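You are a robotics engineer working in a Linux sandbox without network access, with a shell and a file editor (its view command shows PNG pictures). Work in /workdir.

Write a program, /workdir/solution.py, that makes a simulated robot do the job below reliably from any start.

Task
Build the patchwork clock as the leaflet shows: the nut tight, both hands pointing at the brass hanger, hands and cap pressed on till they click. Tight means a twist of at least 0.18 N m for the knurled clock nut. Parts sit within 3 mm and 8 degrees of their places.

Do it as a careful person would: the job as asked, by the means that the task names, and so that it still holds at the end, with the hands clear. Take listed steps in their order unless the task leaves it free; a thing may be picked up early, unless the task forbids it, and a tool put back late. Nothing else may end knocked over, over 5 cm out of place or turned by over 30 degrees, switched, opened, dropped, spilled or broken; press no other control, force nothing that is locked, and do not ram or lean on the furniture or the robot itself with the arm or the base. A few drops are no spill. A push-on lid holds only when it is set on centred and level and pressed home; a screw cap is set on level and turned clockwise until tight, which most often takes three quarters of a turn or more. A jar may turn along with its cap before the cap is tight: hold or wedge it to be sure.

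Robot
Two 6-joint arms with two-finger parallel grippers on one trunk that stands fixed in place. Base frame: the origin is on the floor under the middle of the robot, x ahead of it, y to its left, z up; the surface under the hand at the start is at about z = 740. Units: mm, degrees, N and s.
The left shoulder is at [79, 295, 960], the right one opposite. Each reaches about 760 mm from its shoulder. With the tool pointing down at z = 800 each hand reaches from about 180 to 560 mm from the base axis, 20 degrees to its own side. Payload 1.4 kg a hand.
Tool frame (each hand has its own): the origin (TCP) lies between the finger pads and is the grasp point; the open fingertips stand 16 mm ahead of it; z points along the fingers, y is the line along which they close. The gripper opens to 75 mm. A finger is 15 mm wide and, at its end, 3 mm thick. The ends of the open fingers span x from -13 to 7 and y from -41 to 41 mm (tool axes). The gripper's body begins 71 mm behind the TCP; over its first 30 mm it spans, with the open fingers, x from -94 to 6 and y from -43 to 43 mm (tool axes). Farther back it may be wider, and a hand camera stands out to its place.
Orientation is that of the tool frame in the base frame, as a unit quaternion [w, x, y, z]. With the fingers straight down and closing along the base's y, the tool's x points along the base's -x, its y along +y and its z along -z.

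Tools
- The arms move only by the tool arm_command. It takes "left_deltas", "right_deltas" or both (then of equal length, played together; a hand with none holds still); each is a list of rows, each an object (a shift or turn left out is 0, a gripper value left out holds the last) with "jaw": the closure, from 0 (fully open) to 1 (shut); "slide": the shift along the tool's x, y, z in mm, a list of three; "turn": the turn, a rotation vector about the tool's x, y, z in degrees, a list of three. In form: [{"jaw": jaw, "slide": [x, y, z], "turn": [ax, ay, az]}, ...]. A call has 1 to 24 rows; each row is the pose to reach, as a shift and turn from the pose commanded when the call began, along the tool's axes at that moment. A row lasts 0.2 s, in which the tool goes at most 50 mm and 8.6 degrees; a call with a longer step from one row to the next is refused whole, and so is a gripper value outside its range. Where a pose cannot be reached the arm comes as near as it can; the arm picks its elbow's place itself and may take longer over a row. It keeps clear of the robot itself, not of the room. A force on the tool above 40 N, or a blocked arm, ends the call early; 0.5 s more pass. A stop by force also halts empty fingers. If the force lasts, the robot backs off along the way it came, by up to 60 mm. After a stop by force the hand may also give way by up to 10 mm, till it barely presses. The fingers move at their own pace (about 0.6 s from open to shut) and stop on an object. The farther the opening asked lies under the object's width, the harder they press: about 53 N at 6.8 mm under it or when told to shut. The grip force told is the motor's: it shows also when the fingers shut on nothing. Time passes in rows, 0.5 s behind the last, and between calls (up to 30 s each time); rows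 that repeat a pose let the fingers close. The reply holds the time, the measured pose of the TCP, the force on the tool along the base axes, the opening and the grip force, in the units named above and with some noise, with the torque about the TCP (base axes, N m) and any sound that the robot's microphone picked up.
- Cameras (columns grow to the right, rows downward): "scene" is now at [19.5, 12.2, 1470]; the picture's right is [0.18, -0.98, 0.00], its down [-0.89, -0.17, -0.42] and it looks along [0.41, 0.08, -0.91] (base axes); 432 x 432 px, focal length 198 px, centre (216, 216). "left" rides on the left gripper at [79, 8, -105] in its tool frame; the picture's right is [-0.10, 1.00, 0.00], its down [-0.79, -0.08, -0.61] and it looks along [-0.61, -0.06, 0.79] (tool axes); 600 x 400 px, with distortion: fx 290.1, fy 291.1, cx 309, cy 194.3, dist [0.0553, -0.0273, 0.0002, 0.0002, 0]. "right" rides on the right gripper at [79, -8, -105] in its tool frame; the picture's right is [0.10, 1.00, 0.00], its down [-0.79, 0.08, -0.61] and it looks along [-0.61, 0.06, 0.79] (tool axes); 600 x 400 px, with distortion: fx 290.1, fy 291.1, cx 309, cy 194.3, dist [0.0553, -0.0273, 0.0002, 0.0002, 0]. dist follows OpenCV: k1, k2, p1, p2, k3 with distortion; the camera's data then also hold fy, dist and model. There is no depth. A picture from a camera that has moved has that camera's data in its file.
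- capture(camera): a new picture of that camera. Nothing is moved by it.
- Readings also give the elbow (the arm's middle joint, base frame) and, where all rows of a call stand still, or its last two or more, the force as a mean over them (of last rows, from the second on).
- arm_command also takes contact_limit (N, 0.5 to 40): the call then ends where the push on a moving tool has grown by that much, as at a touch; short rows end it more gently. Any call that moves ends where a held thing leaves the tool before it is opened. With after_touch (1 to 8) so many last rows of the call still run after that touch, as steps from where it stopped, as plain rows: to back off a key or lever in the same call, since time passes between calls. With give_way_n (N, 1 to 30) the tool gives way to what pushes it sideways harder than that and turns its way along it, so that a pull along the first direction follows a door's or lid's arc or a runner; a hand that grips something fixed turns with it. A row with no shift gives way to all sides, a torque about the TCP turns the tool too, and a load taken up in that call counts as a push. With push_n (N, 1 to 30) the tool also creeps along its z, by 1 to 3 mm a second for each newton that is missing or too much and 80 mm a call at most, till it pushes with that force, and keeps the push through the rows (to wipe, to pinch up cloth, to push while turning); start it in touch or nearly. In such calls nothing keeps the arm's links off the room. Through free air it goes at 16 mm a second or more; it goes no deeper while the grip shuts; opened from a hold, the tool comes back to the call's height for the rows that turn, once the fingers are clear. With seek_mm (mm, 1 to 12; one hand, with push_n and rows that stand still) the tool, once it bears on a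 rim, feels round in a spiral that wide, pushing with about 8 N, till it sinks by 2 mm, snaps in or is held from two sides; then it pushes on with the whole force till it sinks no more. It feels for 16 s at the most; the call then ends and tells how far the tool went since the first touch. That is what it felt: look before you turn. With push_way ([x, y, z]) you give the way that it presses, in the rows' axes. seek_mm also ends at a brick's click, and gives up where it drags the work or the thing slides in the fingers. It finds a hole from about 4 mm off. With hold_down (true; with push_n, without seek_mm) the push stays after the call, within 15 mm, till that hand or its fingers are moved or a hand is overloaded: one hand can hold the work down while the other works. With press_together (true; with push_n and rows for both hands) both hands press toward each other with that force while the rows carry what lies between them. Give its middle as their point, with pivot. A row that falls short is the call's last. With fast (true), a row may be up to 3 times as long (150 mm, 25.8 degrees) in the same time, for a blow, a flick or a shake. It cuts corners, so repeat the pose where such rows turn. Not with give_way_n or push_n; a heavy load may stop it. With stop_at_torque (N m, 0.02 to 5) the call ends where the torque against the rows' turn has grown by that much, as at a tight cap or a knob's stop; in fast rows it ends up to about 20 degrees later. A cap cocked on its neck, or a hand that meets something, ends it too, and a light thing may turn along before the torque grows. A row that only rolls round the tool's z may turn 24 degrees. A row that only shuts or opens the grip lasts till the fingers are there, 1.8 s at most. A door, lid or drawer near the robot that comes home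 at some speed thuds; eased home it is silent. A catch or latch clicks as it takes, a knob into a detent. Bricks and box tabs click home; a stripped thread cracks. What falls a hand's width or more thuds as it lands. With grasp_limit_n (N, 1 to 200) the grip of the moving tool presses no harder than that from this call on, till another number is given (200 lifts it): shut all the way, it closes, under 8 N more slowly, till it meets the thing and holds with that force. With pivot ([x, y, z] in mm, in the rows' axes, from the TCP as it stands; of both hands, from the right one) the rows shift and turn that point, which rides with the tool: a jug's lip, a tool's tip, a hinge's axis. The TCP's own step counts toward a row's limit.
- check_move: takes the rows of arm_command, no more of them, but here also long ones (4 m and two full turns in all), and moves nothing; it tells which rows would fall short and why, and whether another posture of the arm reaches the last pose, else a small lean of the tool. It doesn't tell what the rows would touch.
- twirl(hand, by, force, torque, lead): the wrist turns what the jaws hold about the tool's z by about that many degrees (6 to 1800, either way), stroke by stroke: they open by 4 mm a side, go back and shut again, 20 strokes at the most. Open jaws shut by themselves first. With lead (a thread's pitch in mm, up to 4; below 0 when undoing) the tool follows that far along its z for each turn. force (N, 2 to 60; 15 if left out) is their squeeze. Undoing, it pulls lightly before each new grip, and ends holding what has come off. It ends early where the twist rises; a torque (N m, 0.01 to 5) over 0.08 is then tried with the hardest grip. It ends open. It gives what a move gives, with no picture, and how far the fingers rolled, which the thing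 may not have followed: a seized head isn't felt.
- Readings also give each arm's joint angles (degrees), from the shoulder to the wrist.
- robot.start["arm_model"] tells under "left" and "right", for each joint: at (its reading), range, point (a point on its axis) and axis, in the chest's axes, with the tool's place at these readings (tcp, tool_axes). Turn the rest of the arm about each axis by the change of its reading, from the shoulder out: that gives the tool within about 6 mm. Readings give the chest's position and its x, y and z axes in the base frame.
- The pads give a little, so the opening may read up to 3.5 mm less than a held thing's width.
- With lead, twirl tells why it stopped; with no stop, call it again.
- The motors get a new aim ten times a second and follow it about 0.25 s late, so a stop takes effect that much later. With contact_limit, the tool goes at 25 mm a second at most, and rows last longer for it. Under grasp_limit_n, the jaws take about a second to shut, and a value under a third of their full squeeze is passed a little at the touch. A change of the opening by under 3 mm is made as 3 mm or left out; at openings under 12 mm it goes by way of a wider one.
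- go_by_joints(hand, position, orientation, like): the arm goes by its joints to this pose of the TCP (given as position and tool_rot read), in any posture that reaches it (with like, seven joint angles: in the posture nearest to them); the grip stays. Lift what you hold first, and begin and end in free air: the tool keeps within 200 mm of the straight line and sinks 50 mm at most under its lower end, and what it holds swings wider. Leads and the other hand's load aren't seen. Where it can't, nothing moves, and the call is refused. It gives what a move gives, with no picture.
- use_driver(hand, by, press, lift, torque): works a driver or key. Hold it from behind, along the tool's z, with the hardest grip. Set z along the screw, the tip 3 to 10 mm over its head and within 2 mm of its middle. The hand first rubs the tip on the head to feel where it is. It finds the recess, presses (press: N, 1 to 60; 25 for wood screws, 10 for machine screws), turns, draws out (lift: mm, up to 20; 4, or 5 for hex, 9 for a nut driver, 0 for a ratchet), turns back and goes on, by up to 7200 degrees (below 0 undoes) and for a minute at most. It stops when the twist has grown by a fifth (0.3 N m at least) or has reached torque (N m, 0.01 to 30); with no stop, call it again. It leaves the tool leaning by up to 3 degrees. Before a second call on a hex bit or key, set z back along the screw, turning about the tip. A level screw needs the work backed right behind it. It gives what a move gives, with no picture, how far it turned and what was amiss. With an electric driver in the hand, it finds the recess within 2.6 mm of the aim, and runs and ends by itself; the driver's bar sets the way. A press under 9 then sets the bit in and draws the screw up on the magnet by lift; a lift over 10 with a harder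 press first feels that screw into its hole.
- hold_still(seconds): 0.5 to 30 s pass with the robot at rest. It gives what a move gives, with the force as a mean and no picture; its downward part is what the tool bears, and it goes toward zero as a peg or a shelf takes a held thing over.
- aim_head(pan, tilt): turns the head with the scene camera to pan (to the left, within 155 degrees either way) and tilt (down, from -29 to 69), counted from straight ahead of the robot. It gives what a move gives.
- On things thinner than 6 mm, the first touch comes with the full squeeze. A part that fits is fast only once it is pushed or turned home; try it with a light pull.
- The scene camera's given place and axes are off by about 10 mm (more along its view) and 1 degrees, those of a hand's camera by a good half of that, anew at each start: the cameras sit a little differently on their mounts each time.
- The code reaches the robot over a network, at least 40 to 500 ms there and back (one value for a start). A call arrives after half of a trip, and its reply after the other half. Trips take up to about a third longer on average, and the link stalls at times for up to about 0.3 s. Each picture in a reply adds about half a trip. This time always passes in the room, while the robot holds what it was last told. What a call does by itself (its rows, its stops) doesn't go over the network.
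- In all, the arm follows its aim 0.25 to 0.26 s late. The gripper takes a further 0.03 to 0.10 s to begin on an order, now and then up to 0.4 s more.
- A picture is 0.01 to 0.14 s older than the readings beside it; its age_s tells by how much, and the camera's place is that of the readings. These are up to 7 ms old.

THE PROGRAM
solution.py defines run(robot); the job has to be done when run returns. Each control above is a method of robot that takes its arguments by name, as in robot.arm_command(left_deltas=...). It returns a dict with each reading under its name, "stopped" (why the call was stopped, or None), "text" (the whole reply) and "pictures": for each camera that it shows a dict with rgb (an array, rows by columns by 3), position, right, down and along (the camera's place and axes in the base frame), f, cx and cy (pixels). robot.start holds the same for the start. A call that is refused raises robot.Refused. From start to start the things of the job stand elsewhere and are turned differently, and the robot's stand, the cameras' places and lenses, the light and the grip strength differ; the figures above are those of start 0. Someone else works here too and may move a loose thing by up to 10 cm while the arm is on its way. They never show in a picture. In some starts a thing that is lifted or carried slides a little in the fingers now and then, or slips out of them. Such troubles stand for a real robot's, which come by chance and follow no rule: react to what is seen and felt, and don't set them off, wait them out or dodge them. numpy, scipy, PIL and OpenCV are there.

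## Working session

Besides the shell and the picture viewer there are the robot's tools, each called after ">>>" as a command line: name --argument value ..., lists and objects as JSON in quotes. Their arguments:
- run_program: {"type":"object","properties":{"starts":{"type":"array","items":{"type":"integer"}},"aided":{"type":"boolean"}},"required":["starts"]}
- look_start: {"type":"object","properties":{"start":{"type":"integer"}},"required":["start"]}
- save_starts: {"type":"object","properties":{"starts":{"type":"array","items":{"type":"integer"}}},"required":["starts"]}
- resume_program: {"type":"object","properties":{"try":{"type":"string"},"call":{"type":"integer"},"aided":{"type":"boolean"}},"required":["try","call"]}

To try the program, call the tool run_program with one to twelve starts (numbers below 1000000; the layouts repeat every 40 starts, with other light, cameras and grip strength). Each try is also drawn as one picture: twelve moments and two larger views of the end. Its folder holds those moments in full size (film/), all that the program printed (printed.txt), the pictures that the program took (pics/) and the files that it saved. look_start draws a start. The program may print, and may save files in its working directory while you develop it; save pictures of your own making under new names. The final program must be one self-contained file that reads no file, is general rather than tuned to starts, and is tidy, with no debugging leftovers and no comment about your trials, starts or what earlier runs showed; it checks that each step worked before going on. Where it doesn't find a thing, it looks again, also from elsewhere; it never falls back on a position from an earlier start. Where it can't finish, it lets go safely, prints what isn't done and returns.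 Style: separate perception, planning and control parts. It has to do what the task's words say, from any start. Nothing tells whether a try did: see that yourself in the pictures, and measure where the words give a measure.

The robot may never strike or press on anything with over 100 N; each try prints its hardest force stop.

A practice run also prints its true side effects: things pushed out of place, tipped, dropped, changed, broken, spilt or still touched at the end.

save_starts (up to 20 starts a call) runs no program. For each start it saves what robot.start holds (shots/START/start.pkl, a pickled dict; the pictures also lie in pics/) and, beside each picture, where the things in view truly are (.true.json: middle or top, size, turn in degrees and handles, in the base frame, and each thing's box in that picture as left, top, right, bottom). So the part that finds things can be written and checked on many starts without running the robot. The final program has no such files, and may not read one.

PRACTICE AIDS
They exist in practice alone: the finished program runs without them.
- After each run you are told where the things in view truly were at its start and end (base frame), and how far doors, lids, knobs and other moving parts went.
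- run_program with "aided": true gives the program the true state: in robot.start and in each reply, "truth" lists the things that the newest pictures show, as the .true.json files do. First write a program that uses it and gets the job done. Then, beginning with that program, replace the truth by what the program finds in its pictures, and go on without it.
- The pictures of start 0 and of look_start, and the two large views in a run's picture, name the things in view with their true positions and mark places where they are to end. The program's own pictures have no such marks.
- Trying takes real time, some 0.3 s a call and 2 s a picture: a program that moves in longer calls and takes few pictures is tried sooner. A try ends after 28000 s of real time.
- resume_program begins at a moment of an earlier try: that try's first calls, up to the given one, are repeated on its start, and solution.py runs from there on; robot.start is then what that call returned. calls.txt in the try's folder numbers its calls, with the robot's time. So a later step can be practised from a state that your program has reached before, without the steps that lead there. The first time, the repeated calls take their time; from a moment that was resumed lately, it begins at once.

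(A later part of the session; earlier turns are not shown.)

```bash
cd /workdir && sed -n 520,620p src/f_task.py; cat src/e_control.py
```

```text
            self.use(plan.start.arm)
            blocked = [s for s in (plan.start, plan.end) if s.cramp
                       and not s.arm.can_reach([s.hover, s.tool.raised(18), s.tool.shifted([-4, 0, -3])], s.grip.opening)]
            if not blocked:
                return plan
            scene.blocked += blocked

    def carry(self, kind):
        """Takes a part of this kind to its seat, or to a place from which that can be done."""
        if self.scene.missing(kind):
            self.search(kind)
            if not self.scene.free_seats(kind):
                return
        self.carry_out(self.plan(kind, self.scene.free_seats(kind)))

    def carry_out(self, plan):
        self.haven = plan.start.pose if plan.part.on_table else plan.end.pose
        self.pick(plan.part, plan.start)
        if plan.seat is None:
            self.set_down(plan.end.pose, blindly=not plan.part.on_table or plan.end.pose.tilt > 1)
        elif plan.part.kind.is_petal:
            self.fit_petal(plan.seat, plan.end)
        else:
            self.fit_on_shaft(plan.seat, plan.end)

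    def make_room(self):
        """Does one thing toward a better place for the plate, if it needs one; tells whether it did."""
        scene = self.scene
        place, in_the_way = plan_shift(scene)
        if place is None:
            return False
        scene.reserved = [place]
        for part in in_the_way:
            plan = plan_righting(scene, part, pick_stances(scene, self.arms, part))
            if plan:
                self.carry_out(plan)
                return True
        self.slide_plate(place)
        return True

    def free_hands(self):
        """Backs both hands out of whatever they were doing; a part still held goes back onto the table."""
        for arm in self.arms:
            if not arm.in_step:
                arm.get_in_step()
            hold = self.hold if self.hold and self.hold.arm is arm else None
            if hold and not hold.is_empty:
                arm.rise(max(FACE_HEIGHT + SHAFT_HEIGHT + 8 - hold.where.p[2], 10) if not hold.kind.is_petal else 15)
                self.set_down(self.haven, blindly=True)
            elif hold:
                self.last_seen, self.hold = hold.where, None
            if arm.tool(FINGERTIP)[2] < FACE_HEIGHT + SHAFT_HEIGHT + 10:
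                if arm.opening < FULL_OPENING - 5:
                    arm.open(arm.opening + 6)
                arm.rise(HOVER)

    def build(self):
        """Works on the first unfinished step until all are done, sorting things out after each setback."""
        setbacks, disturbed = dict.fromkeys(KINDS, 0), False
        while self.scene.unfinished():
            kind = self.scene.unfinished()[0]
            try:
                if disturbed:
                    self.free_hands()
                    self.review_plate()
                    disturbed = False
                elif self.scene.free_seats(kind):
                    if not self.make_room():
                        self.carry(kind)
                elif kind is NUT:
                    self.tighten()
                else:
                    self.press_on(kind)
            except Trouble as trouble:
                print(f"{trouble}; trying again")
                disturbed = disturbed or not isinstance(trouble, Moved)
                setbacks[kind] += 1
                if setbacks[kind] > 5:
                    raise


def run(robot):
    builder = Builder(robot)
    builder.take_stock()
    builder.build()


# ======================================================================== control


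class Trouble(Exception):
    """A step did not go as planned."""


class Stopped(Trouble):
    """The robot ended a move early."""


class Moved(Trouble):
    """A loose part is not where it was seen."""


class Arm:
    """One arm, driven joint by joint so that friction and springiness can be made up for."""

    FRICTION = np.array([0.4, 0.33, 0.33, 0.65, 0.7, 0.62])     # degrees by which an unloaded joint trails its command
    LINK_MASSES = np.array([1.0, 1.0, 1.2])                     # kg: upper arm, forearm and hand
    STIFFNESS = np.array([80.0, 80, 80, 10, 10, 10])            # N m per radian
    LEAST_STEP = np.array([0.55, 0.7, 0.8, 0.65, 0.6, 0.6])     # the least by which each is sure to break loose
    PLAY = 0.12                                                 # degrees lost between a motor and its link
    BASE, SHOULDER, PITCH = TRIMMERS = [0, 1, 3]                # the joints that make the fine moves

    def __init__(self, robot, side):
        self.robot, self.side, self.kin = robot, side, Kinematics(side)
        self.note(robot.start)
        picture = robot.start["pictures"][side]
        axes = nearest_rotation(np.column_stack([picture["right"], picture["down"], picture["along"]]))
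        self.mount = self.kin.forward(self.reading).inverse() @ Pose(picture["position"], axes)
        self.white = table_colour(picture["rgb"])
        self.command = self.reading.copy()
        self.in_step = False                                    # whether self.command is known to be the robot's
        self.way = np.zeros(6)                                  # the way each joint was last driven
        self.bias = np.zeros(6)                                 # command less reading where a joint is slack
        self.lag = np.zeros(6)                                  # how much more than its friction it trails in a move
        self.step_lag = np.full(6, -0.05)                       # and in a short step
        self.sounds = ""

    def note(self, reply):
        """Takes the readings of a reply; the joint angles are refined by the finer reading of the tool's pose."""
        side, kin = self.side, self.kin
        q = kin.joints_from_reading(reply[side + "_joint angles"])
        error = kin.forward(q).step_to(Pose(reply[side + "_position"], from_quaternion(reply[side + "_tool_rot"])))
        weight = np.repeat([10.0, 20.0], 3)
        rows = np.vstack([kin.jacobian(q) * weight[:, None], 25 * np.eye(6)])
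        self.reading = q + np.linalg.lstsq(rows, np.r_[error * weight, np.zeros(6)], rcond=None)[0]
        self.opening = float(np.clip(reply[side + "_grip_width"], 0, FULL_OPENING))
        self.force = np.array(reply.get(side + "_mean force", reply[side + "_wrist_force"]))
        self.torque = np.array(reply[side + "_ft_torque"])

    @property
    def q(self):
        return self.reading + self.kin.offsets

    @property
    def tool(self):
        return self.kin.forward(self.q)

    @property
    def slack(self):
        """The command under which no joint pushes either way."""
        return self.reading + self.bias

    def friction(self, q=None):
        """Degrees by which each joint trails its command; the shoulder and the elbow the more, the more they bear."""
        tool, points, axes = self.kin.chain(self.q if q is None else q)
        middles = (points[[1, 2, 4]] + [points[2], points[3], tool.p]) / 2
        moments = [self.LINK_MASSES[j - 1:] @ np.cross(axes[j], middles[j - 1:] - points[j])[:, 2] for j in (1, 2)]
        return self.FRICTION + np.r_[0, 0.0012 * np.abs(moments), 0, 0, 0]

    def look(self):
        picture = self.robot.capture(camera=self.side)["pictures"][self.side]
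        return View(picture, self.reading, self.tool, self.mount, self.opening, self.white)

    @staticmethod
    def row(change):
        return {"slide": change.p.tolist(), "turn": to_rotvec(change.R).tolist()}

    def send(self, commands, jaw=None, **options):
        """Plays joint commands as rows of tool poses."""
        kin, rows, last = self.kin, [], self.command
        for command in np.clip(commands, kin.low - [0, 0, 6, 1, 1, 1], kin.high + 1):
            step = kin.forward(last).step_to(kin.forward(command))
            count = int(max(np.linalg.norm(step[:3]) / 42, np.linalg.norm(step[3:]) / 7.5,
                            (abs(command - last) / [8, 8, 8, 6, 6, 8]).max())) + 1
            rows += list(np.linspace(last, command, count + 1)[1:])
            last = command
        for first in range(0, len(rows), 24):
            origin = kin.forward(self.command).inverse()
            deltas = [self.row(origin @ kin.forward(row)) for row in rows[first:first + 24]]
            if jaw is not None:
                deltas[0]["jaw"] = float(jaw)
            reply = self.robot.arm_command(**{self.side + "_deltas": deltas}, **options)
            self.note(reply)
            self.sounds += reply["text"]
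            self.command = rows[first:first + 24][-1]
            if reply["stopped"]:
                self.command, self.way, self.in_step = self.slack, np.zeros(6), False
                raise Stopped(f"the {self.side} arm stopped: {reply['stopped']}")

    def can_reach(self, tools, opening):
        """Asks the robot whether its body leaves the way clear to these poses, coming from farther out."""
        origin = self.kin.forward(self.command).inverse()
        way = [Pose([340, tools[0].p[1], 900], tools[0].R), *tools]
        rows = [self.row(origin @ self.kin.forward(self.kin.inverse(tool) - self.kin.offsets)) for tool in way]
        rows[0]["jaw"] = 1 - opening / FULL_OPENING
        return "robot's body" not in self.robot.check_move(**{self.side + "_deltas": rows})["text"]

    def get_in_step(self):
        """Gives the arm an absolute command for where it stands, so that its command is known again."""
        command = np.clip(self.slack, self.kin.low + 1, self.kin.high - 1)
        pose = self.kin.forward(command)
        self.note(self.robot.go_by_joints(hand=self.side, position=pose.p.tolist(), orientation=to_quaternion(pose.R),
                                          like=self.kin.reading_from_joints(command)))
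        self.command, self.way, self.in_step = command, np.zeros(6), True

    def lead(self, path):
        """Commands, a row for each joint waypoint, that lead each joint by its friction and the wrist by a row."""
        at, commands = self.reading, []
        first = command = np.clip(self.command, self.slack - self.friction(), self.slack + self.friction())
        for q in path:
            goal = q - self.kin.offsets
            moves = abs(goal - at) > 0.08
            self.way = np.where(moves, np.sign(goal - at), self.way)
            at = np.where(moves, goal, at)
            command = np.where(moves, goal + self.bias + self.way * (self.friction(q) + self.lag), command)
            commands.append(command)
        commands = np.array([first] + commands)
        commands[:-1, 3:] = commands[1:, 3:]
        return list(commands)

    def learn(self, lag, error, gain):
        """Shares the error of each driven joint out between its bias and its lag."""
        self.bias[:] = np.clip(self.bias + gain / 2 * error, -0.5, 0.5)
        lag[:] = np.clip(lag + gain / 2 * self.way * error, -0.35, 0.35)

    def follow(self, path, rest=3, jaw=None, learning=True):
        before, commands = self.reading, self.lead(path)
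        self.send(commands + commands[-1:] * rest, jaw)
        if rest >= 3 and learning:
            error = np.clip(self.command - self.slack - self.way * (self.friction() + self.lag), -0.4, 0.4)
            self.learn(self.lag, error * ((self.reading - before) * self.way > 0.5), 0.3)

    def line(self, goal, step=5.0, free=True):
        """Takes the tool straight to a pose, by so many millimetres a row; free: whether it is sure to touch nothing."""
        start = self.tool
        change = start.step_to(goal)
        turns = self.kin.nearest(goal, FINGERTIP) - self.q
        count = int(max(np.linalg.norm(change[:3]), 4 * abs(turns[:5]).max(), abs(turns[5])) / step) + 1
        self.follow([self.kin.nearest(start.nudged(change * share), FINGERTIP)
                     for share in np.linspace(0, 1, count + 1)[1:]], learning=free)

    def relax(self):
        self.send([self.slack] * 2)
        self.way = np.zeros(6)

    def rise(self, height, rest=3):
        """Lets go of any push and goes straight up, gently at first."""
        start = self.tool
        heights = [h for h in (1, 2.5, 5, 8) if h < height] + list(np.arange(12, height, 7)) + [height]
        path = [self.kin.nearest(start.raised(h), FINGERTIP) for h in heights]
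        self.relax()
        self.follow(path, rest)

    def step(self, turns, ways):
        """Turns joints a little, each arriving the given way, if need be after backing off. The rest stay slack."""
        slack, goal, friction = self.slack, self.reading + turns, self.friction()
        run_up = np.maximum(self.LEAST_STEP - turns * ways, 0)
        backs = (run_up > 0) & (ways != 0)
        backs[self.SHOULDER] &= ways[self.SHOULDER] > 0
        away = slack - backs * ways * (np.maximum(run_up, self.LEAST_STEP) + friction + self.lag)
        there = slack + turns + ways * (friction + self.step_lag)
        self.send([away] * (2 if backs.any() else 1) + [there] * 4 + [slack + turns])
        self.way = ways
        self.learn(self.step_lag, np.clip(goal - self.reading, -0.3, 0.3) * abs(ways), 0.4)

    def trims(self, point, place):
        """The turns of the trimming joints that take a point on the tool to a place, and the shift by each degree."""
        here, turns = self.tool(point), np.zeros(6)
        rates = self.kin.jacobian(self.q, here)[:3]
        turns[self.TRIMMERS] = np.linalg.solve(rates[:, self.TRIMMERS], place - here)
        return turns, rates

    def misses(self, point, place):
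        """For each joint, its share in how far a point on the tool would miss a place if the shoulder lowered it."""
        turns, rates = self.trims(point, place)
        lowering = rates[:, self.SHOULDER] / rates[2, self.SHOULDER]
        return abs(turns) * np.linalg.norm(rates - np.outer(lowering, rates[2]), axis=0)

    def poise(self, point, place, gaps, tolerance, retreat=UP):
        """Hovers so that the shoulder alone will land a point of the tool on a place.

        gaps: the least and the greatest height over it; retreat: the way in which there is room to back off.
        """
        learnt = self.bias.copy(), self.step_lag.copy()
        for leeway in [0] * 6 + [0.3, 0.3, 0.6, 1, 1.5]:
            turns, rates = self.trims(point, place)
            drop = -rates[2, self.SHOULDER]
            gap, ways = turns[self.SHOULDER] * drop, np.zeros(6)
            if gaps[0] - leeway <= gap <= gaps[1] + leeway:
                ways = np.where(np.asarray(retreat) @ rates > 0, -1.0, 1.0)
                ways *= self.misses(point, place) > tolerance + leeway
                if not ways.any():
                    return
            else:
                turns[self.SHOULDER] -= np.mean(gaps) / drop
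                ways[self.SHOULDER] = np.sign(turns[self.SHOULDER])
            self.step(turns * abs(ways), ways)
        self.bias, self.step_lag = learnt
        raise Trouble(f"something is in the way of the {self.side} hand")

    def sink(self, point, height):
        """Lowers a point on the tool to a height, or against what stops it, by the shoulder alone."""
        here, start = self.tool(point), self.slack
        self.way = np.eye(6)[self.SHOULDER]
        start += self.way * (self.friction() + self.lag)
        goal = start + self.way * (height - here[2]) / self.kin.jacobian(self.q, here)[2, self.SHOULDER]
        self.send(list(np.linspace(start, goal, int(abs(height - here[2]) / 3) + 2)) + [goal] * 2)

    def wind_up(self, point, force, torque=(0, 0, 0), q=None):
        """By how much each joint's command must lead for a point on the tool to push (N) and twist (N m) so hard."""
        q = self.q if q is None else q
        J = self.kin.jacobian(q, self.kin.forward(q)(point))
        return np.degrees((np.degrees(J[:3].T @ force) / 1000 + J[3:].T @ torque) / self.STIFFNESS)

    def ease_to(self, goal, rows=3):
        self.send(list(np.linspace(self.command, goal, rows + 1)[1:]) + [goal] * 2)

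    def drag(self, point, shift, pull):
        """Slides a point of the tool over what it rests on, pressing lightly, against a friction of so many N."""
        turns, _ = self.trims(point, self.tool(point) + shift)
        self.way = np.sign(turns)
        self.way[self.SHOULDER] = -1 if turns[self.SHOULDER] < -0.15 else 1
        turns[[self.BASE, self.PITCH]] += self.PLAY * self.way[[self.BASE, self.PITCH]]
        spring = self.wind_up(point, pull * shift / np.linalg.norm(shift) - 2.0 * UP)
        self.ease_to(self.slack + turns + spring + self.way * (self.friction() + self.lag))

    def press(self, point, force, torque=(0, 0, 0), rows=3):
        spring = self.wind_up(point, force, torque)
        self.way = np.sign(spring) * (abs(spring) > 0.3)
        self.ease_to(self.slack + spring + np.clip(spring, -0.5, 0.5) * [0, 1, 1, 0, 0, 0], rows)

    def twist(self, point, angle, push=0.0, shift=np.zeros(3), **options):
        """Turns the tool about the upright through a point on it, while that point pushes down or shifts."""
        start, axis = self.tool, Pose(self.tool(point))
        path = [self.kin.nearest(axis @ level_pose(shift * min(4 * share, 1), angle * share) @ axis.inverse() @ start, point)
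                for share in np.linspace(0, 1, int(abs(angle) / 7) + 2)[1:]]
        commands = [command + self.wind_up(point, -push * UP, q=q) for command, q in zip(self.lead(path), [self.q] + path)]
        self.send(commands + commands[-1:] * 2, **options)

    def open(self, opening):
        self.send([self.command] * 2, 1 - min(opening, FULL_OPENING) / FULL_OPENING)

    def squeeze(self, force):
        self.send([self.command] * 4, 1, grasp_limit_n=force)
```

```bash
cd /workdir && cat src/d_planning.py
```

```text
# ======================================================================== planning

HOVER = 42.0            # height from which a part or a seat is looked at before going down to it
SIGHT_LINE = np.array([-0.33, 0.0, 0.944])      # in tool axes, from the camera past the fingers
RELAY_COST = 14.0       # what setting a part down and gripping it anew is worth, in the units of a stance's cost


class Part:
    """A loose part and where it was last seen."""

    def __init__(self, kind, pose):
        self.kind, self.pose = kind, pose

    @property
    def on_table(self):
        return self.pose.p[2] < TABLE_HEIGHT + 6 and self.pose.tilt < 4


class Heights:
    """A map of how high things stand, each grown sideways by a margin."""

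    CELL = 2.0

    def __init__(self, solids, margin):
        self.grid = np.full((500, 900), TABLE_HEIGHT, np.float32)
        for solid in sorted(solids, key=lambda s: s[:, 2].max()):
            outline, top = cv2.convexHull(self.cells(solid)[:, ::-1].astype(np.int32)), float(solid[:, 2].max())
            cv2.fillConvexPoly(self.grid, outline, top)
            cv2.polylines(self.grid, [outline], True, top, max(int(2 * margin / self.CELL), 1))

    def cells(self, points):
        return np.clip(np.round(points[:, :2] / self.CELL).astype(int) + [0, 450], 0, [499, 899])

    def clearance(self, points):
        return float((points[:, 2] - self.grid[tuple(self.cells(points).T)]).min())


class Scene:
    """What is known of the table: the plate, the parts built onto it, and the loose parts."""

    def __init__(self):
        self.plate = None
        self.built = []
        self.fast = set()                               # the kinds that are screwed tight or have clicked home
        self.loose = []
        self.blocked = []                               # stances that the robot's body is in the way of
        self.spread = np.zeros((0, 2), np.float32)     # points on the table, around which it is known to go on
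        self.reserved = []                              # places that the plate is to be slid to

    @property
    def level_plate(self):
        return level_pose([*self.plate.p[:2], FACE_HEIGHT], self.plate.yaw)

    @property
    def safe_x(self):
        """How far out the tool may cross the table without nearing the leaflet behind the plate."""
        return 440.0 if self.plate is None else self.plate.p[0] + 60

    def plate_solids(self, bare=False):
        if self.plate is None:
            return []
        on_it = [] if bare else RIBS + [solid for kind, seat in self.built for solid in kind.at(seat)]
        return [self.level_plate(solid) for solid in [PLATE_DISC, HANGER, *SHAFT, *on_it]]

    def solids(self, without=None, bare=False):
        return self.plate_solids(bare) + [s for p in self.loose if p is not without for s in p.kind.at(p.pose)]

    def missing(self, kind):
        """How many parts of a kind are unaccounted for."""
        return kind.count - sum(part.kind is kind for part in self.loose) - sum(k is kind for k, _ in self.built)

    def free_seats(self, kind):
        return [seat for seat in SEATS[kind] if all(seat is not taken for _, taken in self.built)]

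    def unfinished(self):
        """The kinds that are not yet in place and, where they should be, fast."""
        return [kind for kind in KINDS if self.free_seats(kind) or (kind in FASTENERS and kind not in self.fast)]

    def alike(self, kind):
        """The solids of the known things that have this kind's colour."""
        placed = [(k, self.level_plate @ seat) for k, seat in self.built] + [(p.kind, p.pose) for p in self.loose]
        fixed = [self.level_plate(solid) for solid in (HANGER, *SHAFT)]
        return fixed + [solid for k, pose in placed if k.colour == kind.colour for solid in k.at(pose)]

    def free_spots(self, part):
        """Places between the things seen on the table that leave room around this part."""
        hull = cv2.convexHull(self.spread)
        spots = []
        for x in np.arange(250.0, self.safe_x + 60, 20):
            for y in np.arange(-420.0, 480, 20):
                room = min([flat_distance((x, y), other.pose.p) - other.kind.radius
                            for other in self.loose if other is not part]
                           + [flat_distance((x, y), place) - PLATE_RADIUS - 20 for place in (self.plate.p, *self.reserved)]
                           + [flat_distance((x, y), self.plate(HANGER.mean(0))) - 20]) - part.kind.radius
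                if room > 12 and cv2.pointPolygonTest(hull, (x, y), True) > (part.kind.radius - 30):
                    spots.append((np.array([x, y, TABLE_HEIGHT]), room))
        return spots


def body_clearance(kin, q):
    """Roughly how far the hand is from being held off by the robot's platform or by the foot of its own arm."""
    centres = kin.forward(q - kin.offsets)(HAND_SPHERES[:, :3])
    beyond = abs(centres - KEEP_OUT_MIDDLE) - KEEP_OUT_HALF_SIZE
    platform = np.linalg.norm(np.maximum(beyond, 0), axis=1) + np.minimum(beyond.max(1), 0)
    foot = np.hypot(np.linalg.norm((centres - kin.base)[:, :2], axis=1), np.maximum(centres[:, 2] - 975, 0))
    return float(min((platform - HAND_SPHERES[:, 3]).min(), (foot - HAND_SPHERES[:, 4]).min()))


class Grip:
    """The tool's pose in a part's frame; the tool leans about the closing line, which lies in the part's plane.

    line: the middle, the bearing and the length of that line; tips: their height over the part's underside;
    exact: whether the grip serves to fit the part.
    """

    def __init__(self, line, lean, tips=0.0, exact=True):
        middle, across, self.span = line
        self.lean, self.tips, self.exact = lean, tips, exact
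        self.opening = min(self.span + 14, FULL_OPENING)
        leaning = rot_y(-lean) @ TOOL_DOWN
        self.tool = level_pose([*middle, 0], across - 90) @ Pose(self.offset(leaning), leaning)

    def offset(self, leaning):
        pad = PAD_OUTLINE @ leaning.T
        lowest, chord = pad[:, 2].argmin(), 5.0 if self.span > 30 else 3.5
        ends = [np.interp(pad[lowest, 2] + chord, side[:, 2], side[:, 0]) for side in (pad[lowest::-1], pad[lowest:])]
        return [-np.mean(ends), 0, self.tips - pad[lowest, 2]]


class Pinch(Grip):
    """A grip from any side, with the ends of the pads at a height in the part, for a part that lies anyhow."""

    def offset(self, leaning):
        return UP * self.tips - leaning @ [-0.5, 0, 11.5]


def closing_lines(kind):
    """The lines along which the fingers can close on a part: those that serve to fit it, and the others."""
    if kind.is_round:
        return [((0, 0), 90, 2 * kind.radius)], []
    if kind.is_hand:
        return ([((0, 0), way + skew, 18.0) for way in (90, -90) for skew in (0, -20, 20)],
                [((0, 0), way + skew, 18.0) for way in (0, 180) for skew in (-45, -22, 0, 22, 45)])
    crosswise = [((-3.2, 5.6), 24, 57.5), ((14.9, 1.0), 75, 36.3)]
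    return ([((0, 0), way, 58.9) for way in (0, 180)],
            [((x, y * side), way + across * side, span)
             for (x, y), across, span in crosswise for side in (1, -1) for way in (0, 180)])


def grips_of(kind):
    """To be fitted, a petal is held by its top half, so that the inner finger stays clear of its neighbours."""
    best, others = closing_lines(kind)
    grips = [Grip(line, lean, 2.0, False) for line in others for lean in (-25, -15, 0, 25, 35, 40, 45)]
    for line, lean in itertools.product(best, range(-25, 46, 5)):
        if kind.is_petal:
            grips.append(Grip(line, lean, *((5.3, True) if 15 <= lean <= 35 else (2.0, False))))
        else:
            grips.append(Grip(line, lean))
    return grips


GRIPS = {kind: grips_of(kind) for kind in KINDS}
PINCHES = {kind: [Pinch(line, lean, kind.height / 2, False) for line in sum(closing_lines(kind), [])
                  for lean in range(-180, 180, 10)] for kind in KINDS}


class Stance:
    """An arm with a grip on a part in a given pose. Its cost is infinite where the arm can't do that."""

    def __init__(self, scene, arm, kind, pose, grip):
        self.arm, self.pose, self.grip = arm, pose, grip
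        self.tool = pose @ grip.tool
        self.cost = np.inf
        lean, slope = -np.degrees(np.arcsin(np.clip(self.tool.R[2, :2], -1, 1)))
        if self.tool.R[2, 2] > -0.6 or abs(slope) > 40 or pose.p[1] * arm.kin.sign > 140:
            return
        self.q = arm.kin.inverse(self.tool)
        if arm.kin.margin(self.q) < 5:
            return
        above = arm.kin.inverse(self.tool.raised(15))
        if arm.kin.margin(above) < 4:
            return
        self.cramp = max(20 - min(body_clearance(arm.kin, q) for q in (self.q, above)), 0)
        if self.cramp > 28 or any(arm is other.arm and np.linalg.norm(self.tool.step_to(other.tool)) < 2
                                  for other in scene.blocked):
            return
        body = self.tool(BODY_CLOUD)
        overhang = max(body[:, 0].max() - max(scene.safe_x + 90, pose.p[0] + 45), 0)
        overhang += max(abs(body[:, 1]).max() - max(520, abs(pose.p[1]) + 45), 0)
        sight = self.tool(arm.mount.p) - pose.p
        screened = max(PLATFORM_CORNER[0] + 20 - (pose.p + sight * (PLATFORM_CORNER[2] - pose.p[2]) / sight[2])[0], 0)
        self.cost = (0.3 * screened + 0.2 * abs(lean - (20 if kind.is_petal else 5)) + 0.3 * abs(slope) + 0.5 * overhang
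                     + 3 * (not grip.exact) + 0.4 * max(14 - arm.kin.margin(self.q), 0) + 0.5 * max(-36 - self.q[2], 0)
                     + 0.01 * abs(self.q[5]) + 0.03 * self.cramp ** 2)

    @property
    def hover(self):
        return self.tool.shifted([min(self.cramp, 25), 0, HOVER])

    def is_clear(self, heights, opening):
        fingers = np.vstack(finger_points(FINGER_CLOUD, opening))
        return heights.clearance(self.tool(fingers)) > -2 and heights.clearance(self.tool(BODY_CLOUD)) > 6


def turns_of(kind, pose, step=15):
    """The poses that are as good as this one."""
    return [pose @ level_pose([0, 0, 0], yaw) for yaw in range(0, 360, step)] if kind.is_round else [pose]


def stances(scene, arms, kind, poses, grips, heights, opening=None):
    found = [Stance(scene, arm, kind, pose, grip) for arm in arms for pose in poses for grip in grips]
    return sorted((s for s in found if s.cost < np.inf and s.is_clear(heights, opening or s.grip.opening)),
                  key=lambda s: s.cost)


def pick_stances(scene, arms, part):
    for bare, margin in ((False, 3), (False, 0), (True, 0)):
        heights = Heights(scene.solids(without=part, bare=bare), margin)
        grips = (GRIPS if part.on_table else PINCHES)[part.kind]
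        found = stances(scene, arms, part.kind, turns_of(part.kind, part.pose), grips, heights)
        if found:
            return found
    return []


def seat_stances(scene, arms, kind, seat):
    """Ways to hold a part at its seat. A petal that is out of level reach is canted, its near end first."""
    heights = Heights(scene.solids(bare=True), 1)
    grips = [grip for grip in GRIPS[kind] if grip.exact]
    pose = scene.level_plate @ seat
    for cant in (0, 3, 6, 9) if kind.is_petal else (0,):
        poses = [pose @ Pose([0, 0, 29 * np.sin(np.radians(cant))], rot_y(-cant))] if cant else turns_of(kind, pose)
        found = stances(scene, arms, kind, poses, grips, heights, grips[0].span + 3)
        if found:
            return found
    return []


class Plan:
    """One carry: a part goes from a stance to its seat or, with no seat, to a better place on the table."""

    def __init__(self, part, start, end, seat, cost):
        self.part, self.start, self.end, self.seat, self.cost = part, start, end, seat, cost


def best_pair(starts, ends):
    cheapest = {}
    for end in ends:
        cheapest.setdefault((end.arm, end.grip), end)
    pairs = [(start, cheapest[start.arm, start.grip]) for start in starts if (start.arm, start.grip) in cheapest]
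    return min(pairs, key=lambda pair: pair[0].cost + 2 * pair[1].cost, default=None)


def plan_relay(scene, part, starts, ends):
    """Where to set a part down so that one of the best grips for its seat can take it up."""
    def distinct(options, limit):
        chosen = {}
        for option in options:
            chosen.setdefault((option.arm, option.grip), option)
        return list(chosen.values())[:limit]

    kind, heights = part.kind, Heights(scene.solids(without=part), 8)
    ends = distinct([end for end in ends if end.cost < ends[0].cost + 3], 3)
    starts = distinct([start for start in starts if start.arm is ends[0].arm], 2) + distinct(starts, 3)

    def awkwardness(spot, room):
        return (sum(abs(flat_distance(spot, s.arm.kin.base) - 350) for s in (starts[-1], ends[0]))
                + 0.3 * flat_distance(spot, part.pose.p) - 3 * min(room, 45))

    best = None
    for count, (spot, _) in enumerate(sorted(scene.free_spots(part), key=lambda s: awkwardness(*s))[:150]):
        if best and count > 10:
            break
        poses = [level_pose(spot, yaw) for yaw in range(0, 360, 20)]
        for group in [poses] if kind.is_round else [[pose] for pose in poses]:
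            downs, ups = ([(Stance(scene, s.arm, kind, pose, s.grip), s) for s in side for pose in group]
                          for side in (starts, ends))
            downs, ups = ([(here.cost + there.cost, here, there) for here, there in side
                           if here.cost < np.inf and here.is_clear(heights, here.grip.opening)]
                          for side in (downs, ups))
            if downs and ups:
                (down_cost, down, start), (up_cost, _, _) = (min(side, key=lambda o: o[0]) for side in (downs, ups))
                if best is None or down_cost + 2 * up_cost < best.cost:
                    best = Plan(part, start, down, None, down_cost + 2 * up_cost)
    return best


def plan_righting(scene, part, starts):
    """Where to set down a part that lies anyhow, turned as near to upright as the hand can lean."""
    kind, heights = part.kind, Heights(scene.solids(without=part), 8)
    options = [(start.cost + 0.25 * abs(lean) + 0.4 * tilt + 0.6 * max(tilt - 35, 0), index, lean)
               for index, start in enumerate(starts) for lean in range(-35, 41, 5)
               for tilt in [abs(wrap(start.grip.lean - lean))]]
    spots = scene.free_spots(part)
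    for cost, index, lean in sorted(options)[:40]:
        start = starts[index]
        arm, grip = start.arm, start.grip
        turned = Pose(R=rot_y(-lean) @ TOOL_DOWN @ grip.tool.R.T)
        pads = (turned @ grip.tool)(np.vstack(finger_points(PAD_OUTLINE, grip.span)))
        turned = turned.raised(-np.vstack([pads, *kind.at(turned)])[:, 2].min())
        spots.sort(key=lambda s: abs(flat_distance(s[0], arm.kin.base) - 330) + 0.3 * flat_distance(s[0], part.pose.p)
                   - 3 * min(s[1], 45))
        poses = [level_pose(spot, yaw) @ turned for spot, _ in spots[:12] for yaw in range(0, 360, 30)]
        downs = stances(scene, [arm], kind, poses, [grip], heights)
        if downs:
            return Plan(part, start, downs[0], None, cost)
    return None


def plan_carry(scene, arms, parts, seats):
    """The next carry for these alike parts and their free seats; None if there is no way."""
    starts = {part: pick_stances(scene, arms, part) for part in parts}
    for part in parts:
        plan = None if part.on_table else plan_righting(scene, part, starts[part])
        if plan:
            return plan
    parts = [part for part in parts if part.on_table]
    if not parts:
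        return None
    ends = {seat: seat_stances(scene, arms, parts[0].kind, seat) for seat in seats}
    options = []
    for part in filter(starts.get, parts):
        for seat in filter(ends.get, seats):
            relay_cost = starts[part][0].cost + 2 * ends[seat][0].cost + RELAY_COST
            options.append((relay_cost - 2 * ends[seat][0].cost, part, seat, None))
            pair = best_pair(starts[part], ends[seat])
            if pair:
                options.append((pair[0].cost + 2 * (pair[1].cost - ends[seat][0].cost), part, seat, pair))

    def with_the_rest(option):
        rest = [other[0] for other in options if other[1] is not option[1] and other[2] is not option[2]]
        return 1.01 * option[0] + min(rest, default=0)

    for cost, part, seat, pair in sorted(options, key=with_the_rest):
        plan = Plan(part, *pair, seat, cost) if pair else plan_relay(scene, part, starts[part], ends[seat])
        if plan:
            return plan
    return None


def plan_shift(scene):
    """A better place for a plate that is hard to reach or crowds a part, and the parts to clear away first."""
    now = scene.level_plate
    parts = [(part, np.vstack(part.kind.at(part.pose))[:, :2]) for part in scene.loose if part.on_table]
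    hanger = now.R[:2, 0] * 108

    def crowded(place):
        return [part for part, points in parts
                if np.linalg.norm(points - place, axis=1).min() < PLATE_RADIUS + 10
                or np.linalg.norm(points - place - hanger, axis=1).min() < 20]

    stuck = crowded(now.p[:2])

    def cost(place):
        return (max(place[0] - 470, 320 - place[0], abs(place[1]) - 250, 0) + 0.15 * flat_distance(place, now.p)
                + sum(60 if part in stuck else 25 for part in crowded(place)))

    if cost(now.p[:2]) < 22:
        return None, []
    best = min((now.p[:2] + [x, y] for x in range(-120, 81, 5) for y in range(-80, 81, 10)), key=cost)
    if cost(best) > cost(now.p[:2]) - 15:
        return None, []
    return np.r_[best, FACE_HEIGHT], [part for part in crowded(best) if part not in stuck]


def plan_slide(scene, arms, place):
    """The stances between which the plate can be slid to a place, held by its shaft or by the medallion on it."""
    span, tips = (2 * SHAFT_STEPS[-1][0], 14.0) if scene.free_seats(MEDALLION) else (2 * MEDALLION.radius, 13.0)
    heights, options = Heights([solid for kind, seat in scene.built if kind.is_hand
                                for solid in kind.at(scene.level_plate @ seat)], 2), []
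    for arm, lean, pose in itertools.product(arms, range(-20, 41, 10), turns_of(NUT, scene.level_plate, 30)):
        grip = Grip(((0, 0), 90, span), lean, tips)
        pair = [Stance(scene, arm, NUT, at, grip) for at in (pose, Pose(place, pose.R))]
        if pair[0].is_clear(heights, grip.opening):
            options.append((pair[0].cost + pair[1].cost, *pair))
    cost, start, end = min(options, key=lambda option: option[0])
    return (start, end) if cost < np.inf else None


def plan_strokes(scene, arms):
    """The stance from which the nut can be turned clockwise the farthest, and by how many degrees."""
    heights, best = Heights(scene.solids(bare=True), 1), (-np.inf, None, 0)
    seat = scene.level_plate @ SEATS[NUT][0]
    for arm, grip in itertools.product(arms, GRIPS[NUT]):
        ring = [Stance(scene, arm, NUT, seat @ level_pose([0, 0, 3], -yaw), grip) for yaw in range(0, 360, 10)]
        good = [s.cost < 25 and s.cramp < 8 and arm.kin.margin(s.q) > 9 and s.is_clear(heights, 40) for s in ring]
        for first in np.flatnonzero(good):
            run = [ring[first]]
            while len(run) < 19 and good[(first + len(run)) % 36]:
                if abs(ring[(first + len(run)) % 36].q - run[-1].q).max() > 25:
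                    break
                run.append(ring[(first + len(run)) % 36])
            worth = 10 * len(run) - 2 * abs(grip.lean) - 2 * np.mean([stance.cost for stance in run])
            if worth > best[0] and len(run) > 3:
                best = (worth, run[0], 10 * (len(run) - 1))
    return best[1:]


class Search:
    """Where a seat's mouth may truly lie around the place at which it is seen, given the strokes that missed it."""

    def __init__(self, clearance):
        steps = np.linspace(-3, 3, 41)
        self.spots = np.array([[x, y] for x in steps for y in steps])
        self.clearance = clearance
        self.odds = 1 / (1 + np.square(self.spots).sum(1) / 1.5) ** 3

    def passed(self, start, end):
        """How surely a stroke finds the mouth, for each place where it may lie."""
        stroke = (end - start)[:2]
        along = np.clip((self.spots - start[:2]) @ stroke / (stroke @ stroke + 1e-6), 0, 1)
        return ramp(self.clearance - np.linalg.norm(start[:2] + np.outer(along, stroke) - self.spots, axis=1), 0, 0.8)

    def rule_out(self, start, end):
        self.odds *= 1 - 0.75 * self.passed(start, end)

    def next_stroke(self, start, handy, span):
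        """The best end for a stroke, about a span from the middle; strokes along the handy way go the truest."""
        def promise(end):
            stroke = (end - start)[:2]
            return (self.odds @ self.passed(start, end)) * (1 + abs(stroke @ handy[:2]) / (np.linalg.norm(stroke) + 1))
        return max((span * rot_z(angle)[:, 0] for angle in range(0, 360, 8)), key=promise)


def view_poses(scene, arm, target, distance, lowest):
    """Tool poses, with their joints, from which a point shows in the free upper part of the picture."""
    found = []
    for lean in range(-20, 51, 10):
        for roll in range(-90, 91, 30):
            for aside in (-20, 0, 20):
                R = rot_z(bearing(target - arm.kin.base)) @ rot_x(aside) @ rot_y(-lean) @ rot_z(roll) @ TOOL_DOWN
                tool = Pose(target - distance * R @ SIGHT_LINE - R @ arm.mount.p, R)
                q = arm.kin.inverse(tool)
                if (arm.kin.margin(q) > 8 and tool.p[2] > lowest and body_clearance(arm.kin, q) > 25
                        and 190 < tool.p[0] < scene.safe_x and -90 < -arm.kin.sign * tool.p[1] < 470):
                    slant = np.degrees(np.arccos(-(R @ SIGHT_LINE)[2]))
                    found.append((slant + 0.25 * abs(roll) + 0.3 * abs(aside), tool, q))
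    return [(tool, q) for _, tool, q in sorted(found, key=lambda f: f[0])]


def varied(poses, count, trait):
    """Of (tool, joints) pairs, the first and those that differ the most from it and from each other in a trait."""
    chosen = poses[:1]
    while len(chosen) < min(count, len(poses)):
        chosen.append(max(poses, key=lambda pose: min(np.linalg.norm(trait(*pose) - trait(*c)) for c in chosen)))
    return [tool for tool, _ in sorted(chosen, key=lambda pose: pose[1][5])]


def air_path(scene, arm, goal, load):
    """Joint waypoints to a tool pose that keep the gripper, and the points of its load, over everything."""
    kin, start = arm.kin, arm.tool
    corners = [start, goal]
    if flat_distance(start.p, goal.p) > 110:
        corners[1:1] = [pose.shifted([np.clip(x, 300, scene.safe_x) - x, 0, 0])
                        for pose, x in ((pose, pose(FINGERTIP)[0]) for pose in (start, goal))]
    joints = [arm.q] + [kin.nearest(pose, FINGERTIP) for pose in corners[1:]]
    poses = []
    for a, b, qa, qb in zip(corners, corners[1:], joints, joints[1:]):
        steps = int(max(np.linalg.norm(a.p - b.p) / 20, abs(qb - qa).max() / 6)) + 1
        for share in np.linspace(0, 1, steps + 1)[bool(poses):]:
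            pose = kin.forward(qa + (qb - qa) * share)
            poses.append(pose.shifted(a(FINGERTIP) + (b(FINGERTIP) - a(FINGERTIP)) * share - pose(FINGERTIP)))
    heights = Heights(scene.solids(), 22)
    cloud = np.vstack([gripper_cloud(arm.opening), *load])
    need = np.array([max(14 - heights.clearance(pose(cloud)), 0) for pose in poses])
    apart = abs(np.subtract.outer(np.arange(len(poses)), np.arange(len(poses))))
    lift = np.maximum(need - 12 * np.maximum(apart - 2, 0), 0).max(1)
    poses = ([poses[0].raised(h) for h in np.arange(8, lift[0], 8)] + [p.raised(h) for p, h in zip(poses, lift)]
             + [poses[-1].raised(h) for h in np.arange(0, lift[-1], 8)[::-1]])
    return [kin.nearest(pose, FINGERTIP) for pose in poses]
```

```bash
cd /workdir && cat main3.py hooks.py harness.py build.py lg
```

```text
def ZERO(b): return b.arms[0].robot.start['left_position'][0] == 332.3
def experiment(b, arm, middle):
    checkpoint(b, 'nut down')
    y0 = b.scene.plate.yaw
    arm.press(middle, -14 * UP)
    b.sight_plate(arm.look(), near=True); y1 = b.scene.plate.yaw; log('EXP start %.1f' % (y1 - y0), tr('plate', 'd clock nut'))
    arm.twist(middle, -10, 14); b.sight_plate(arm.look(), near=True); y2 = b.scene.plate.yaw; log('EXP %.1f' % (y2 - y1), tr('plate', 'd clock nut'))
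    if wrap(y2 - y0) > -3: return False
    if ZERO(b):
        for push in (5, 10, 20, 25):
            try: arm.press(middle, -push * UP); arm.twist(middle, -6, push)
            except Stopped: arm.get_in_step()
            b.sight_plate(arm.look(), near=True); log('EXP', push, '%.1f' % b.scene.plate.yaw, tr('plate', 'd clock nut'))
    return True
Builder.experiment = experiment
def press_on(b, kind):
    b.arms[0].look(); log('NO CLICK', kind.name, tr(kind.name)); b.scene.fast.add(kind)
Builder.press_on = press_on
def hooks2():
    wrap_('Arm', 'press', None, lambda r, c, a, p, f, *x, **k: log('PRESS', f[2], 'F', a.force, 'T', a.torque, 'at', B.scene.plate.inverse()(a.tool(p))))
    wrap_('Builder', 'tighten', lambda b: checkpoint(b, 'tighten'))
HOOKS.append(hooks2)
def main(b):
    if not STATE: b.take_stock()
    b.build()
    for a in b.arms: b.park(a)
_enter = Builder.enter
def enter(b, mouth, point, clearance, span):
    last = b.hold.kind in FASTENERS[1:] and clearance < 0.5
    b.STROKES = 5 if last else 24
    try: _enter(b, mouth, point, clearance, span); log('ENTERED', mouth.p)
    except Trouble as e:
        if not last or 'go in' not in str(e): raise
        log('NOT ENTERED', mouth.p)
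Builder.enter = enter
_ptc = Builder.push_till_click
def ptc(b, arm, point):
    r = _ptc(b, arm, point); arm.look(); log('PUSHED', r, tr('plate', b.hold.kind.name)); return r
Builder.push_till_click = ptc
def main(b):
    if not STATE: b.take_stock()
    if ZERO(b):
        Scene.unfinished = lambda s, f=Scene.unfinished: [k for k in f(s) if k not in PETALS[1:]]
    try: b.build()
    except Trouble as e: print('gave up', e); b.free_hands()
    if ZERO(b): b.slide_plate(b.scene.plate.p + [-30, -60, 0])
    for a in b.arms: b.park(a)
def hooks():
    def rel(b): return b.scene.plate.inverse() @ b.hold.where
    def on_seat(b):
        r = rel(b)
        if b.hold.kind.is_petal: r = min(PETAL_SEATS, key=lambda s: np.linalg.norm(s.p - r.p)).inverse() @ r
        return pz(r)
    def true_rel(b):
        T = getattr(SPY, 'truth', None) or []
        P = [t for t in T if 'plate' in t['name']]
        if not P: return ''
        y = P[0]['yaw'] + 90; P = level_pose([*(np.array(P[0]['centre'][:2]) - 15 * rot_z(y)[:2, 0]), 764], y)
        t = min(T, key=lambda t: np.linalg.norm(np.array(t['centre']) - b.hold.where.p) + 99 * (b.hold.kind.name.split()[0] not in t['name']))
        r = P.inverse() @ level_pose(np.array(t['centre']) - UP * t['size'][2] / 2, t['yaw'] + 90)
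        if b.hold.kind.is_hand: r = r @ Pose([-(b.hold.kind.radius - 9) / 2, 0, 0])
        if b.hold.kind.is_petal: r = min(PETAL_SEATS, key=lambda s: np.linalg.norm(s.p - r.p)).inverse() @ r
        return f'TRUE {r.p.round(1)} {r.yaw:.0f} tilt {t["tilt"]}'
    wrap_('Builder', 'take_stock', None, lambda r, c, b: (log('offsets', [a.kin.offsets for a in b.arms], 'plate', b.scene.plate.p, b.scene.plate.yaw), [log(' part', p.kind.name, p.pose.p, round(p.pose.yaw)) for p in b.scene.loose]))
    wrap_(None, 'plan_carry', lambda *a, **k: (checkpoint(B, 'plan ' + (a[2][0].kind.name if a[2] else '-')), time.process_time())[1],
          lambda r, c, *a, **k: log('PLAN', r and (r.part.kind.name, r.start.arm.side, 'lean', r.start.grip.lean, 'exact', r.start.grip.exact, 'cramp %.0f' % r.start.cramp, 'from', r.part.pose.p, 'to', r.end.pose.p, 'seat' if r.seat else 'RELAY', 'q', r.start.q.round(), r.end.q.round()), '%.1fs' % (time.process_time() - c)))
    wrap_('Builder', 'sight_part', lambda b, arm, part: part.pose, lambda r, c, b, arm, part: log(' sight', c.step_to(r)))
    wrap_('Hold', 'measure', None, lambda r, c, h, v, *a, **k: log('  hold', pz(h.tool_for(Pose()).inverse().inverse() @ h.grip.tool.inverse()), 'ag %.2f' % h.agreement, 'w', h.arm.opening))
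    wrap_('Builder', 'sight_plate', lambda b, *a, **k: b.scene.plate, lambda r, c, b, *a, **k: log('  plate', c.step_to(b.scene.plate)))
    wrap_('Builder', 'observe', None, lambda r, c, b, *a, **k: log(' on seat', on_seat(b), true_rel(b)))
    wrap_('Arm', 'can_reach', None, lambda r, c, *a, **k: log('  can_reach', r))
    wrap_('Arm', 'step', lambda a, t, w: a.reading.copy(), lambda r, c, a, t, w: log('   step', *[f'J{j+1}{"+" if w[j] > 0 else "-"} want {t[j]:.2f} got {a.reading[j] - c[j]:.2f} (bias {a.bias[j]:.2f} lag {a.step_lag[j]:.2f})' for j in np.flatnonzero(w)], 'others %.2f' % abs((a.reading - c)[w == 0]).max()))
    wrap_('Arm', 'poise', lambda *a: SPY.n, lambda r, c, a, p, place, *x: log('  poised in', SPY.n - c, a.misses(p, place)[[0, 3]], 'gap %.1f' % (a.tool(p)[2] - place[2])))
    wrap_('Search', 'next_stroke', None, lambda r, c, s, o, h, *a: log(' STROKE from', o, 'to', r[:2], 'handy', h[:2]))
    wrap_('Arm', 'drag', lambda a, *x: a.reading.copy(), lambda r, c, a, p, sh, f: log('   drag pull %.1f' % f, 'moved', a.reading - c))
    wrap_('Arm', 'line', None, lambda r, c, a, goal, *x, **k: log('   line miss', goal.step_to(a.tool), 'F', a.force))
    wrap_('Arm', 'sink', None, lambda r, c, a, p, h, *x, **k: log('  sink left %.2f' % (a.tool(p)[2] - h), B.hold and on_seat(B)))
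    wrap_('Arm', 'squeeze', None, lambda r, c, a, f: log(' squeeze', a.opening))
    wrap_('Builder', 'travel', None, lambda r, c, b, a, goal, *x, **k: log('  travel miss', a.side, goal.step_to(a.tool)))
    for n in ('pick', 'set_down', 'fit_petal', 'enter', 'release', 'fit_on_shaft', 'free_hands', 'search', 'inspect', 'review_plate', 'sweep', 'slide_plate'):
        wrap_('Builder', n, lambda b, *a, n=n, **k: (log(n.upper()), n.startswith('fit') and checkpoint(b, n)), None)
    wrap_(None, 'find_strays', None, lambda r, c, v, k, *a: log(' STRAYS', k.name, [(p.p, round(p.tilt), round(p.yaw)) for p in r]))
    wrap_('Builder', 'carry')
    wrap_('Arm', 'twist', None, lambda r, c, a, p, ang, push=0, **k: push and log('TWIST', ang, push, 'J6 defl %.2f' % (a.command - a.slack)[5], 'T', a.torque, 'F', a.force, 'w', a.opening, 'at', B.scene.plate.inverse()(a.tool(p))))
    wrap_('Builder', 'grip_nut', None, lambda r, c, b, st: log('GRIP', b.scene.plate.inverse()(st.arm.tool(r)), 'yaw %.1f' % b.scene.plate.yaw, tr('plate', 'd clock nut')))
    wrap_('Builder', 'is_seated', None, lambda r, c, b, *a, **k: log(' SEATED', r))
    wrap_(None, 'fit_part', None, lambda r, c, v, kind, start, *a, **k: log('    fit', kind.name, fz(r), (start.inverse() @ r.pose).p, to_rotvec(start.R.T @ r.pose.R)))
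    wrap_(None, 'fit_plate', None, lambda r, c, *a, **k: log('    fit plate', fz(r)) if B.scene.loose or B.scene.built else None)
HOOKS.append(hooks)
_run = run
def run(robot):
    global SPY, B
    SPY = Spy(robot, STATE_N); install(); t = time.process_time()
    try:
        if STATE:
            B = load_state(zlib.decompress(base64.b64decode(STATE)), SPY)
            for a in B.arms:
                if a.lag.min() > .15: a.bias *= 0; a.lag = np.zeros(6); a.step_lag = np.full(6, -.05)
        else:
            B = Builder(SPY)
        main(B)
    except Exception:
        log(traceback.format_exc()); print(traceback.format_exc()[-700:])
    try: checkpoint(B, 'end')
    except Exception as e: print('no checkpoint', e)
    print('calls', SPY.n, 'clock', SPY.clock, 'cpu %.0f' % (time.process_time() - t))
def tr(*names): return [(t['centre'], t['yaw'], t['tilt']) for n in names for t in getattr(SPY, 'truth', []) if n in t['name']]


# ======================================================================== DEV HARNESS
import pickle, io, base64, time, functools, traceback, re, os, zlib
np.set_printoptions(precision=2, suppress=True, linewidth=220)
LOGF = None
def log(*a):
    global LOGF
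    if LOGF is None: LOGF = open('log.txt', 'w')
    print(f'[{SPY.n} {SPY.clock:.0f}s]', *a, file=LOGF); LOGF.flush()
class Spy:
    def __init__(s, robot, n=0):
        s.truth = []; s.limit = globals().get('LIMIT', 1300)
        s.robot, s.start, s.Refused, s.n, s.pics, s.clock = robot, robot.start, robot.Refused, n, 0, 0
        s.f = open('replies.pkl', 'wb'); s.keep(('start', {}, robot.start)); s.last = robot.start
    def keep(s, item):
        name, kw, r = item
        r = dict(r); r['pictures'] = {c: {**p, 'rgb': cv2.imencode('.png', p['rgb'], [cv2.IMWRITE_PNG_COMPRESSION, 1])[1]} for c, p in r.get('pictures', {}).items()}
        pickle.dump((s.n, name, kw, r), s.f); s.f.flush()
    def __getattr__(s, name):
        f = getattr(s.robot, name)
        def call(**kw):
            if s.n > s.limit: raise RuntimeError('call limit')
            try: r = f(**kw)
            except s.Refused as e:
                log('REFUSED', name, e); raise
            s.n += 1; s.clock = r.get('clock', s.clock); s.keep((name, kw, r)); s.last = r
            if r.get('truth'): s.truth = r['truth']
            extra = [l for l in r['text'].splitlines() if not re.match(r'^(clock|left_|right_|chest|head pan|stops so far|pictures?\b|\w+ joints allow)', l.strip()) and l.strip()]
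            if name != 'capture' and (extra or r['stopped']): log('  TEXT', name, r['stopped'], ' | '.join(extra)[:400])
            return r
        return call
def _shared():
    d = {}
    for i, k in enumerate(KINDS):
        d['K%d' % i] = k
        for j, g in enumerate(GRIPS[k]): d['G%d_%d' % (i, j)] = g
        for j, g in enumerate(PINCHES[k]): d['P%d_%d' % (i, j)] = g
    for i, s in enumerate(PETAL_SEATS): d['S%d' % i] = s
    for k, s in globals().get('SEATS', {}).items():
        for j, t in enumerate(s):
            if not k.is_petal: d['T%s%d' % (k.name, j)] = t
    return d
def dump_state(b):
    ids = {id(v): k for k, v in _shared().items() if k[0] not in 'GP'}; ids[id(SPY)] = 'robot'
    for k, v in globals().items():
        if isinstance(v, type) and v.__module__ == Pose.__module__: ids[id(v)] = 'C' + k
    class P(pickle.Pickler):
        def persistent_id(s, o): return ids.get(id(o))
    f = io.BytesIO(); P(f, 2).dump(b); return f.getvalue()
def load_state(data, robot=None):
    d = _shared(); d['robot'] = robot
    class U(pickle.Unpickler):
        def persistent_load(s, k): return globals()[k[1:]] if k[0] == 'C' else d.get(k, GRIPS[PETALS[0]][0])
    return U(io.BytesIO(data)).load()
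def checkpoint(b, tag=''):
    open('state_%d.pkl' % SPY.n, 'wb').write(dump_state(b)); log('CHECKPOINT', SPY.n, tag)
def wrap_(owner, name, before=None, after=None):
    g = globals(); f = g.get(name) if owner is None else getattr(g.get(owner), name, None)
    if f is None: return
    @functools.wraps(f)
    def w(*a, **k):
        c = before(*a, **k) if before else None
        try: r = f(*a, **k)
        except Trouble as e:
            if not getattr(e, 'told', 0): e.told = 1; log('TROUBLE in', name, e)
            raise
        if after: after(r, c, *a, **k)
        return r
    if owner is None: g[name] = w
    else: setattr(g[owner], name, w)
def pz(p): return f'{p.p} rv{to_rotvec(p.R)}'
def fz(f): return f'ag {f.agreement:.2f} n {f.points} vis {f.visible:.2f}'
def install():
    for line in HOOKS: line()
HOOKS = []
#!/usr/bin/env python
"""build.py [main.py] [runs/x/state_N.pkl]  ->  solution.py with the dev harness"""
import sys,glob,base64,zlib,re
src=''.join(open(f).read() for f in sorted(glob.glob('/workdir/src/*.py')))
if sys.argv[1:]==['final']:
    open('/workdir/solution.py','w').write(src);sys.exit()
main=[a for a in sys.argv[1:] if a.endswith('.py')] or ['main_all.py'];st=[a for a in sys.argv[1:] if a.endswith('.pkl')]
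state='STATE=None;STATE_N=0\n'
if st: state='STATE=%r;STATE_N=%s\n'%(base64.b64encode(zlib.compress(open(st[0],'rb').read())).decode(),re.search(r'state_(\d+)',st[0])[1])
open('/workdir/solution.py','w').write(src+open('/workdir/harness.py').read()+state+open('/workdir/hooks.py').read()+open(main[0]).read())
#!/bin/bash
# lg run pattern [from] : filtered log
f=$(ls -d /workdir/runs/$1*|head -1)/log.txt
awk -F'[[ ]' -v a=${3:-0} -v b=${4:-99999} '($2+0>=a && $2+0<=b) || !/^\[/' $f | grep -E "$2" | sed -E "s/array\(|np.float64\(|'|\)//g; s/ +/ /g" | cut -c1-${W:-170}
```

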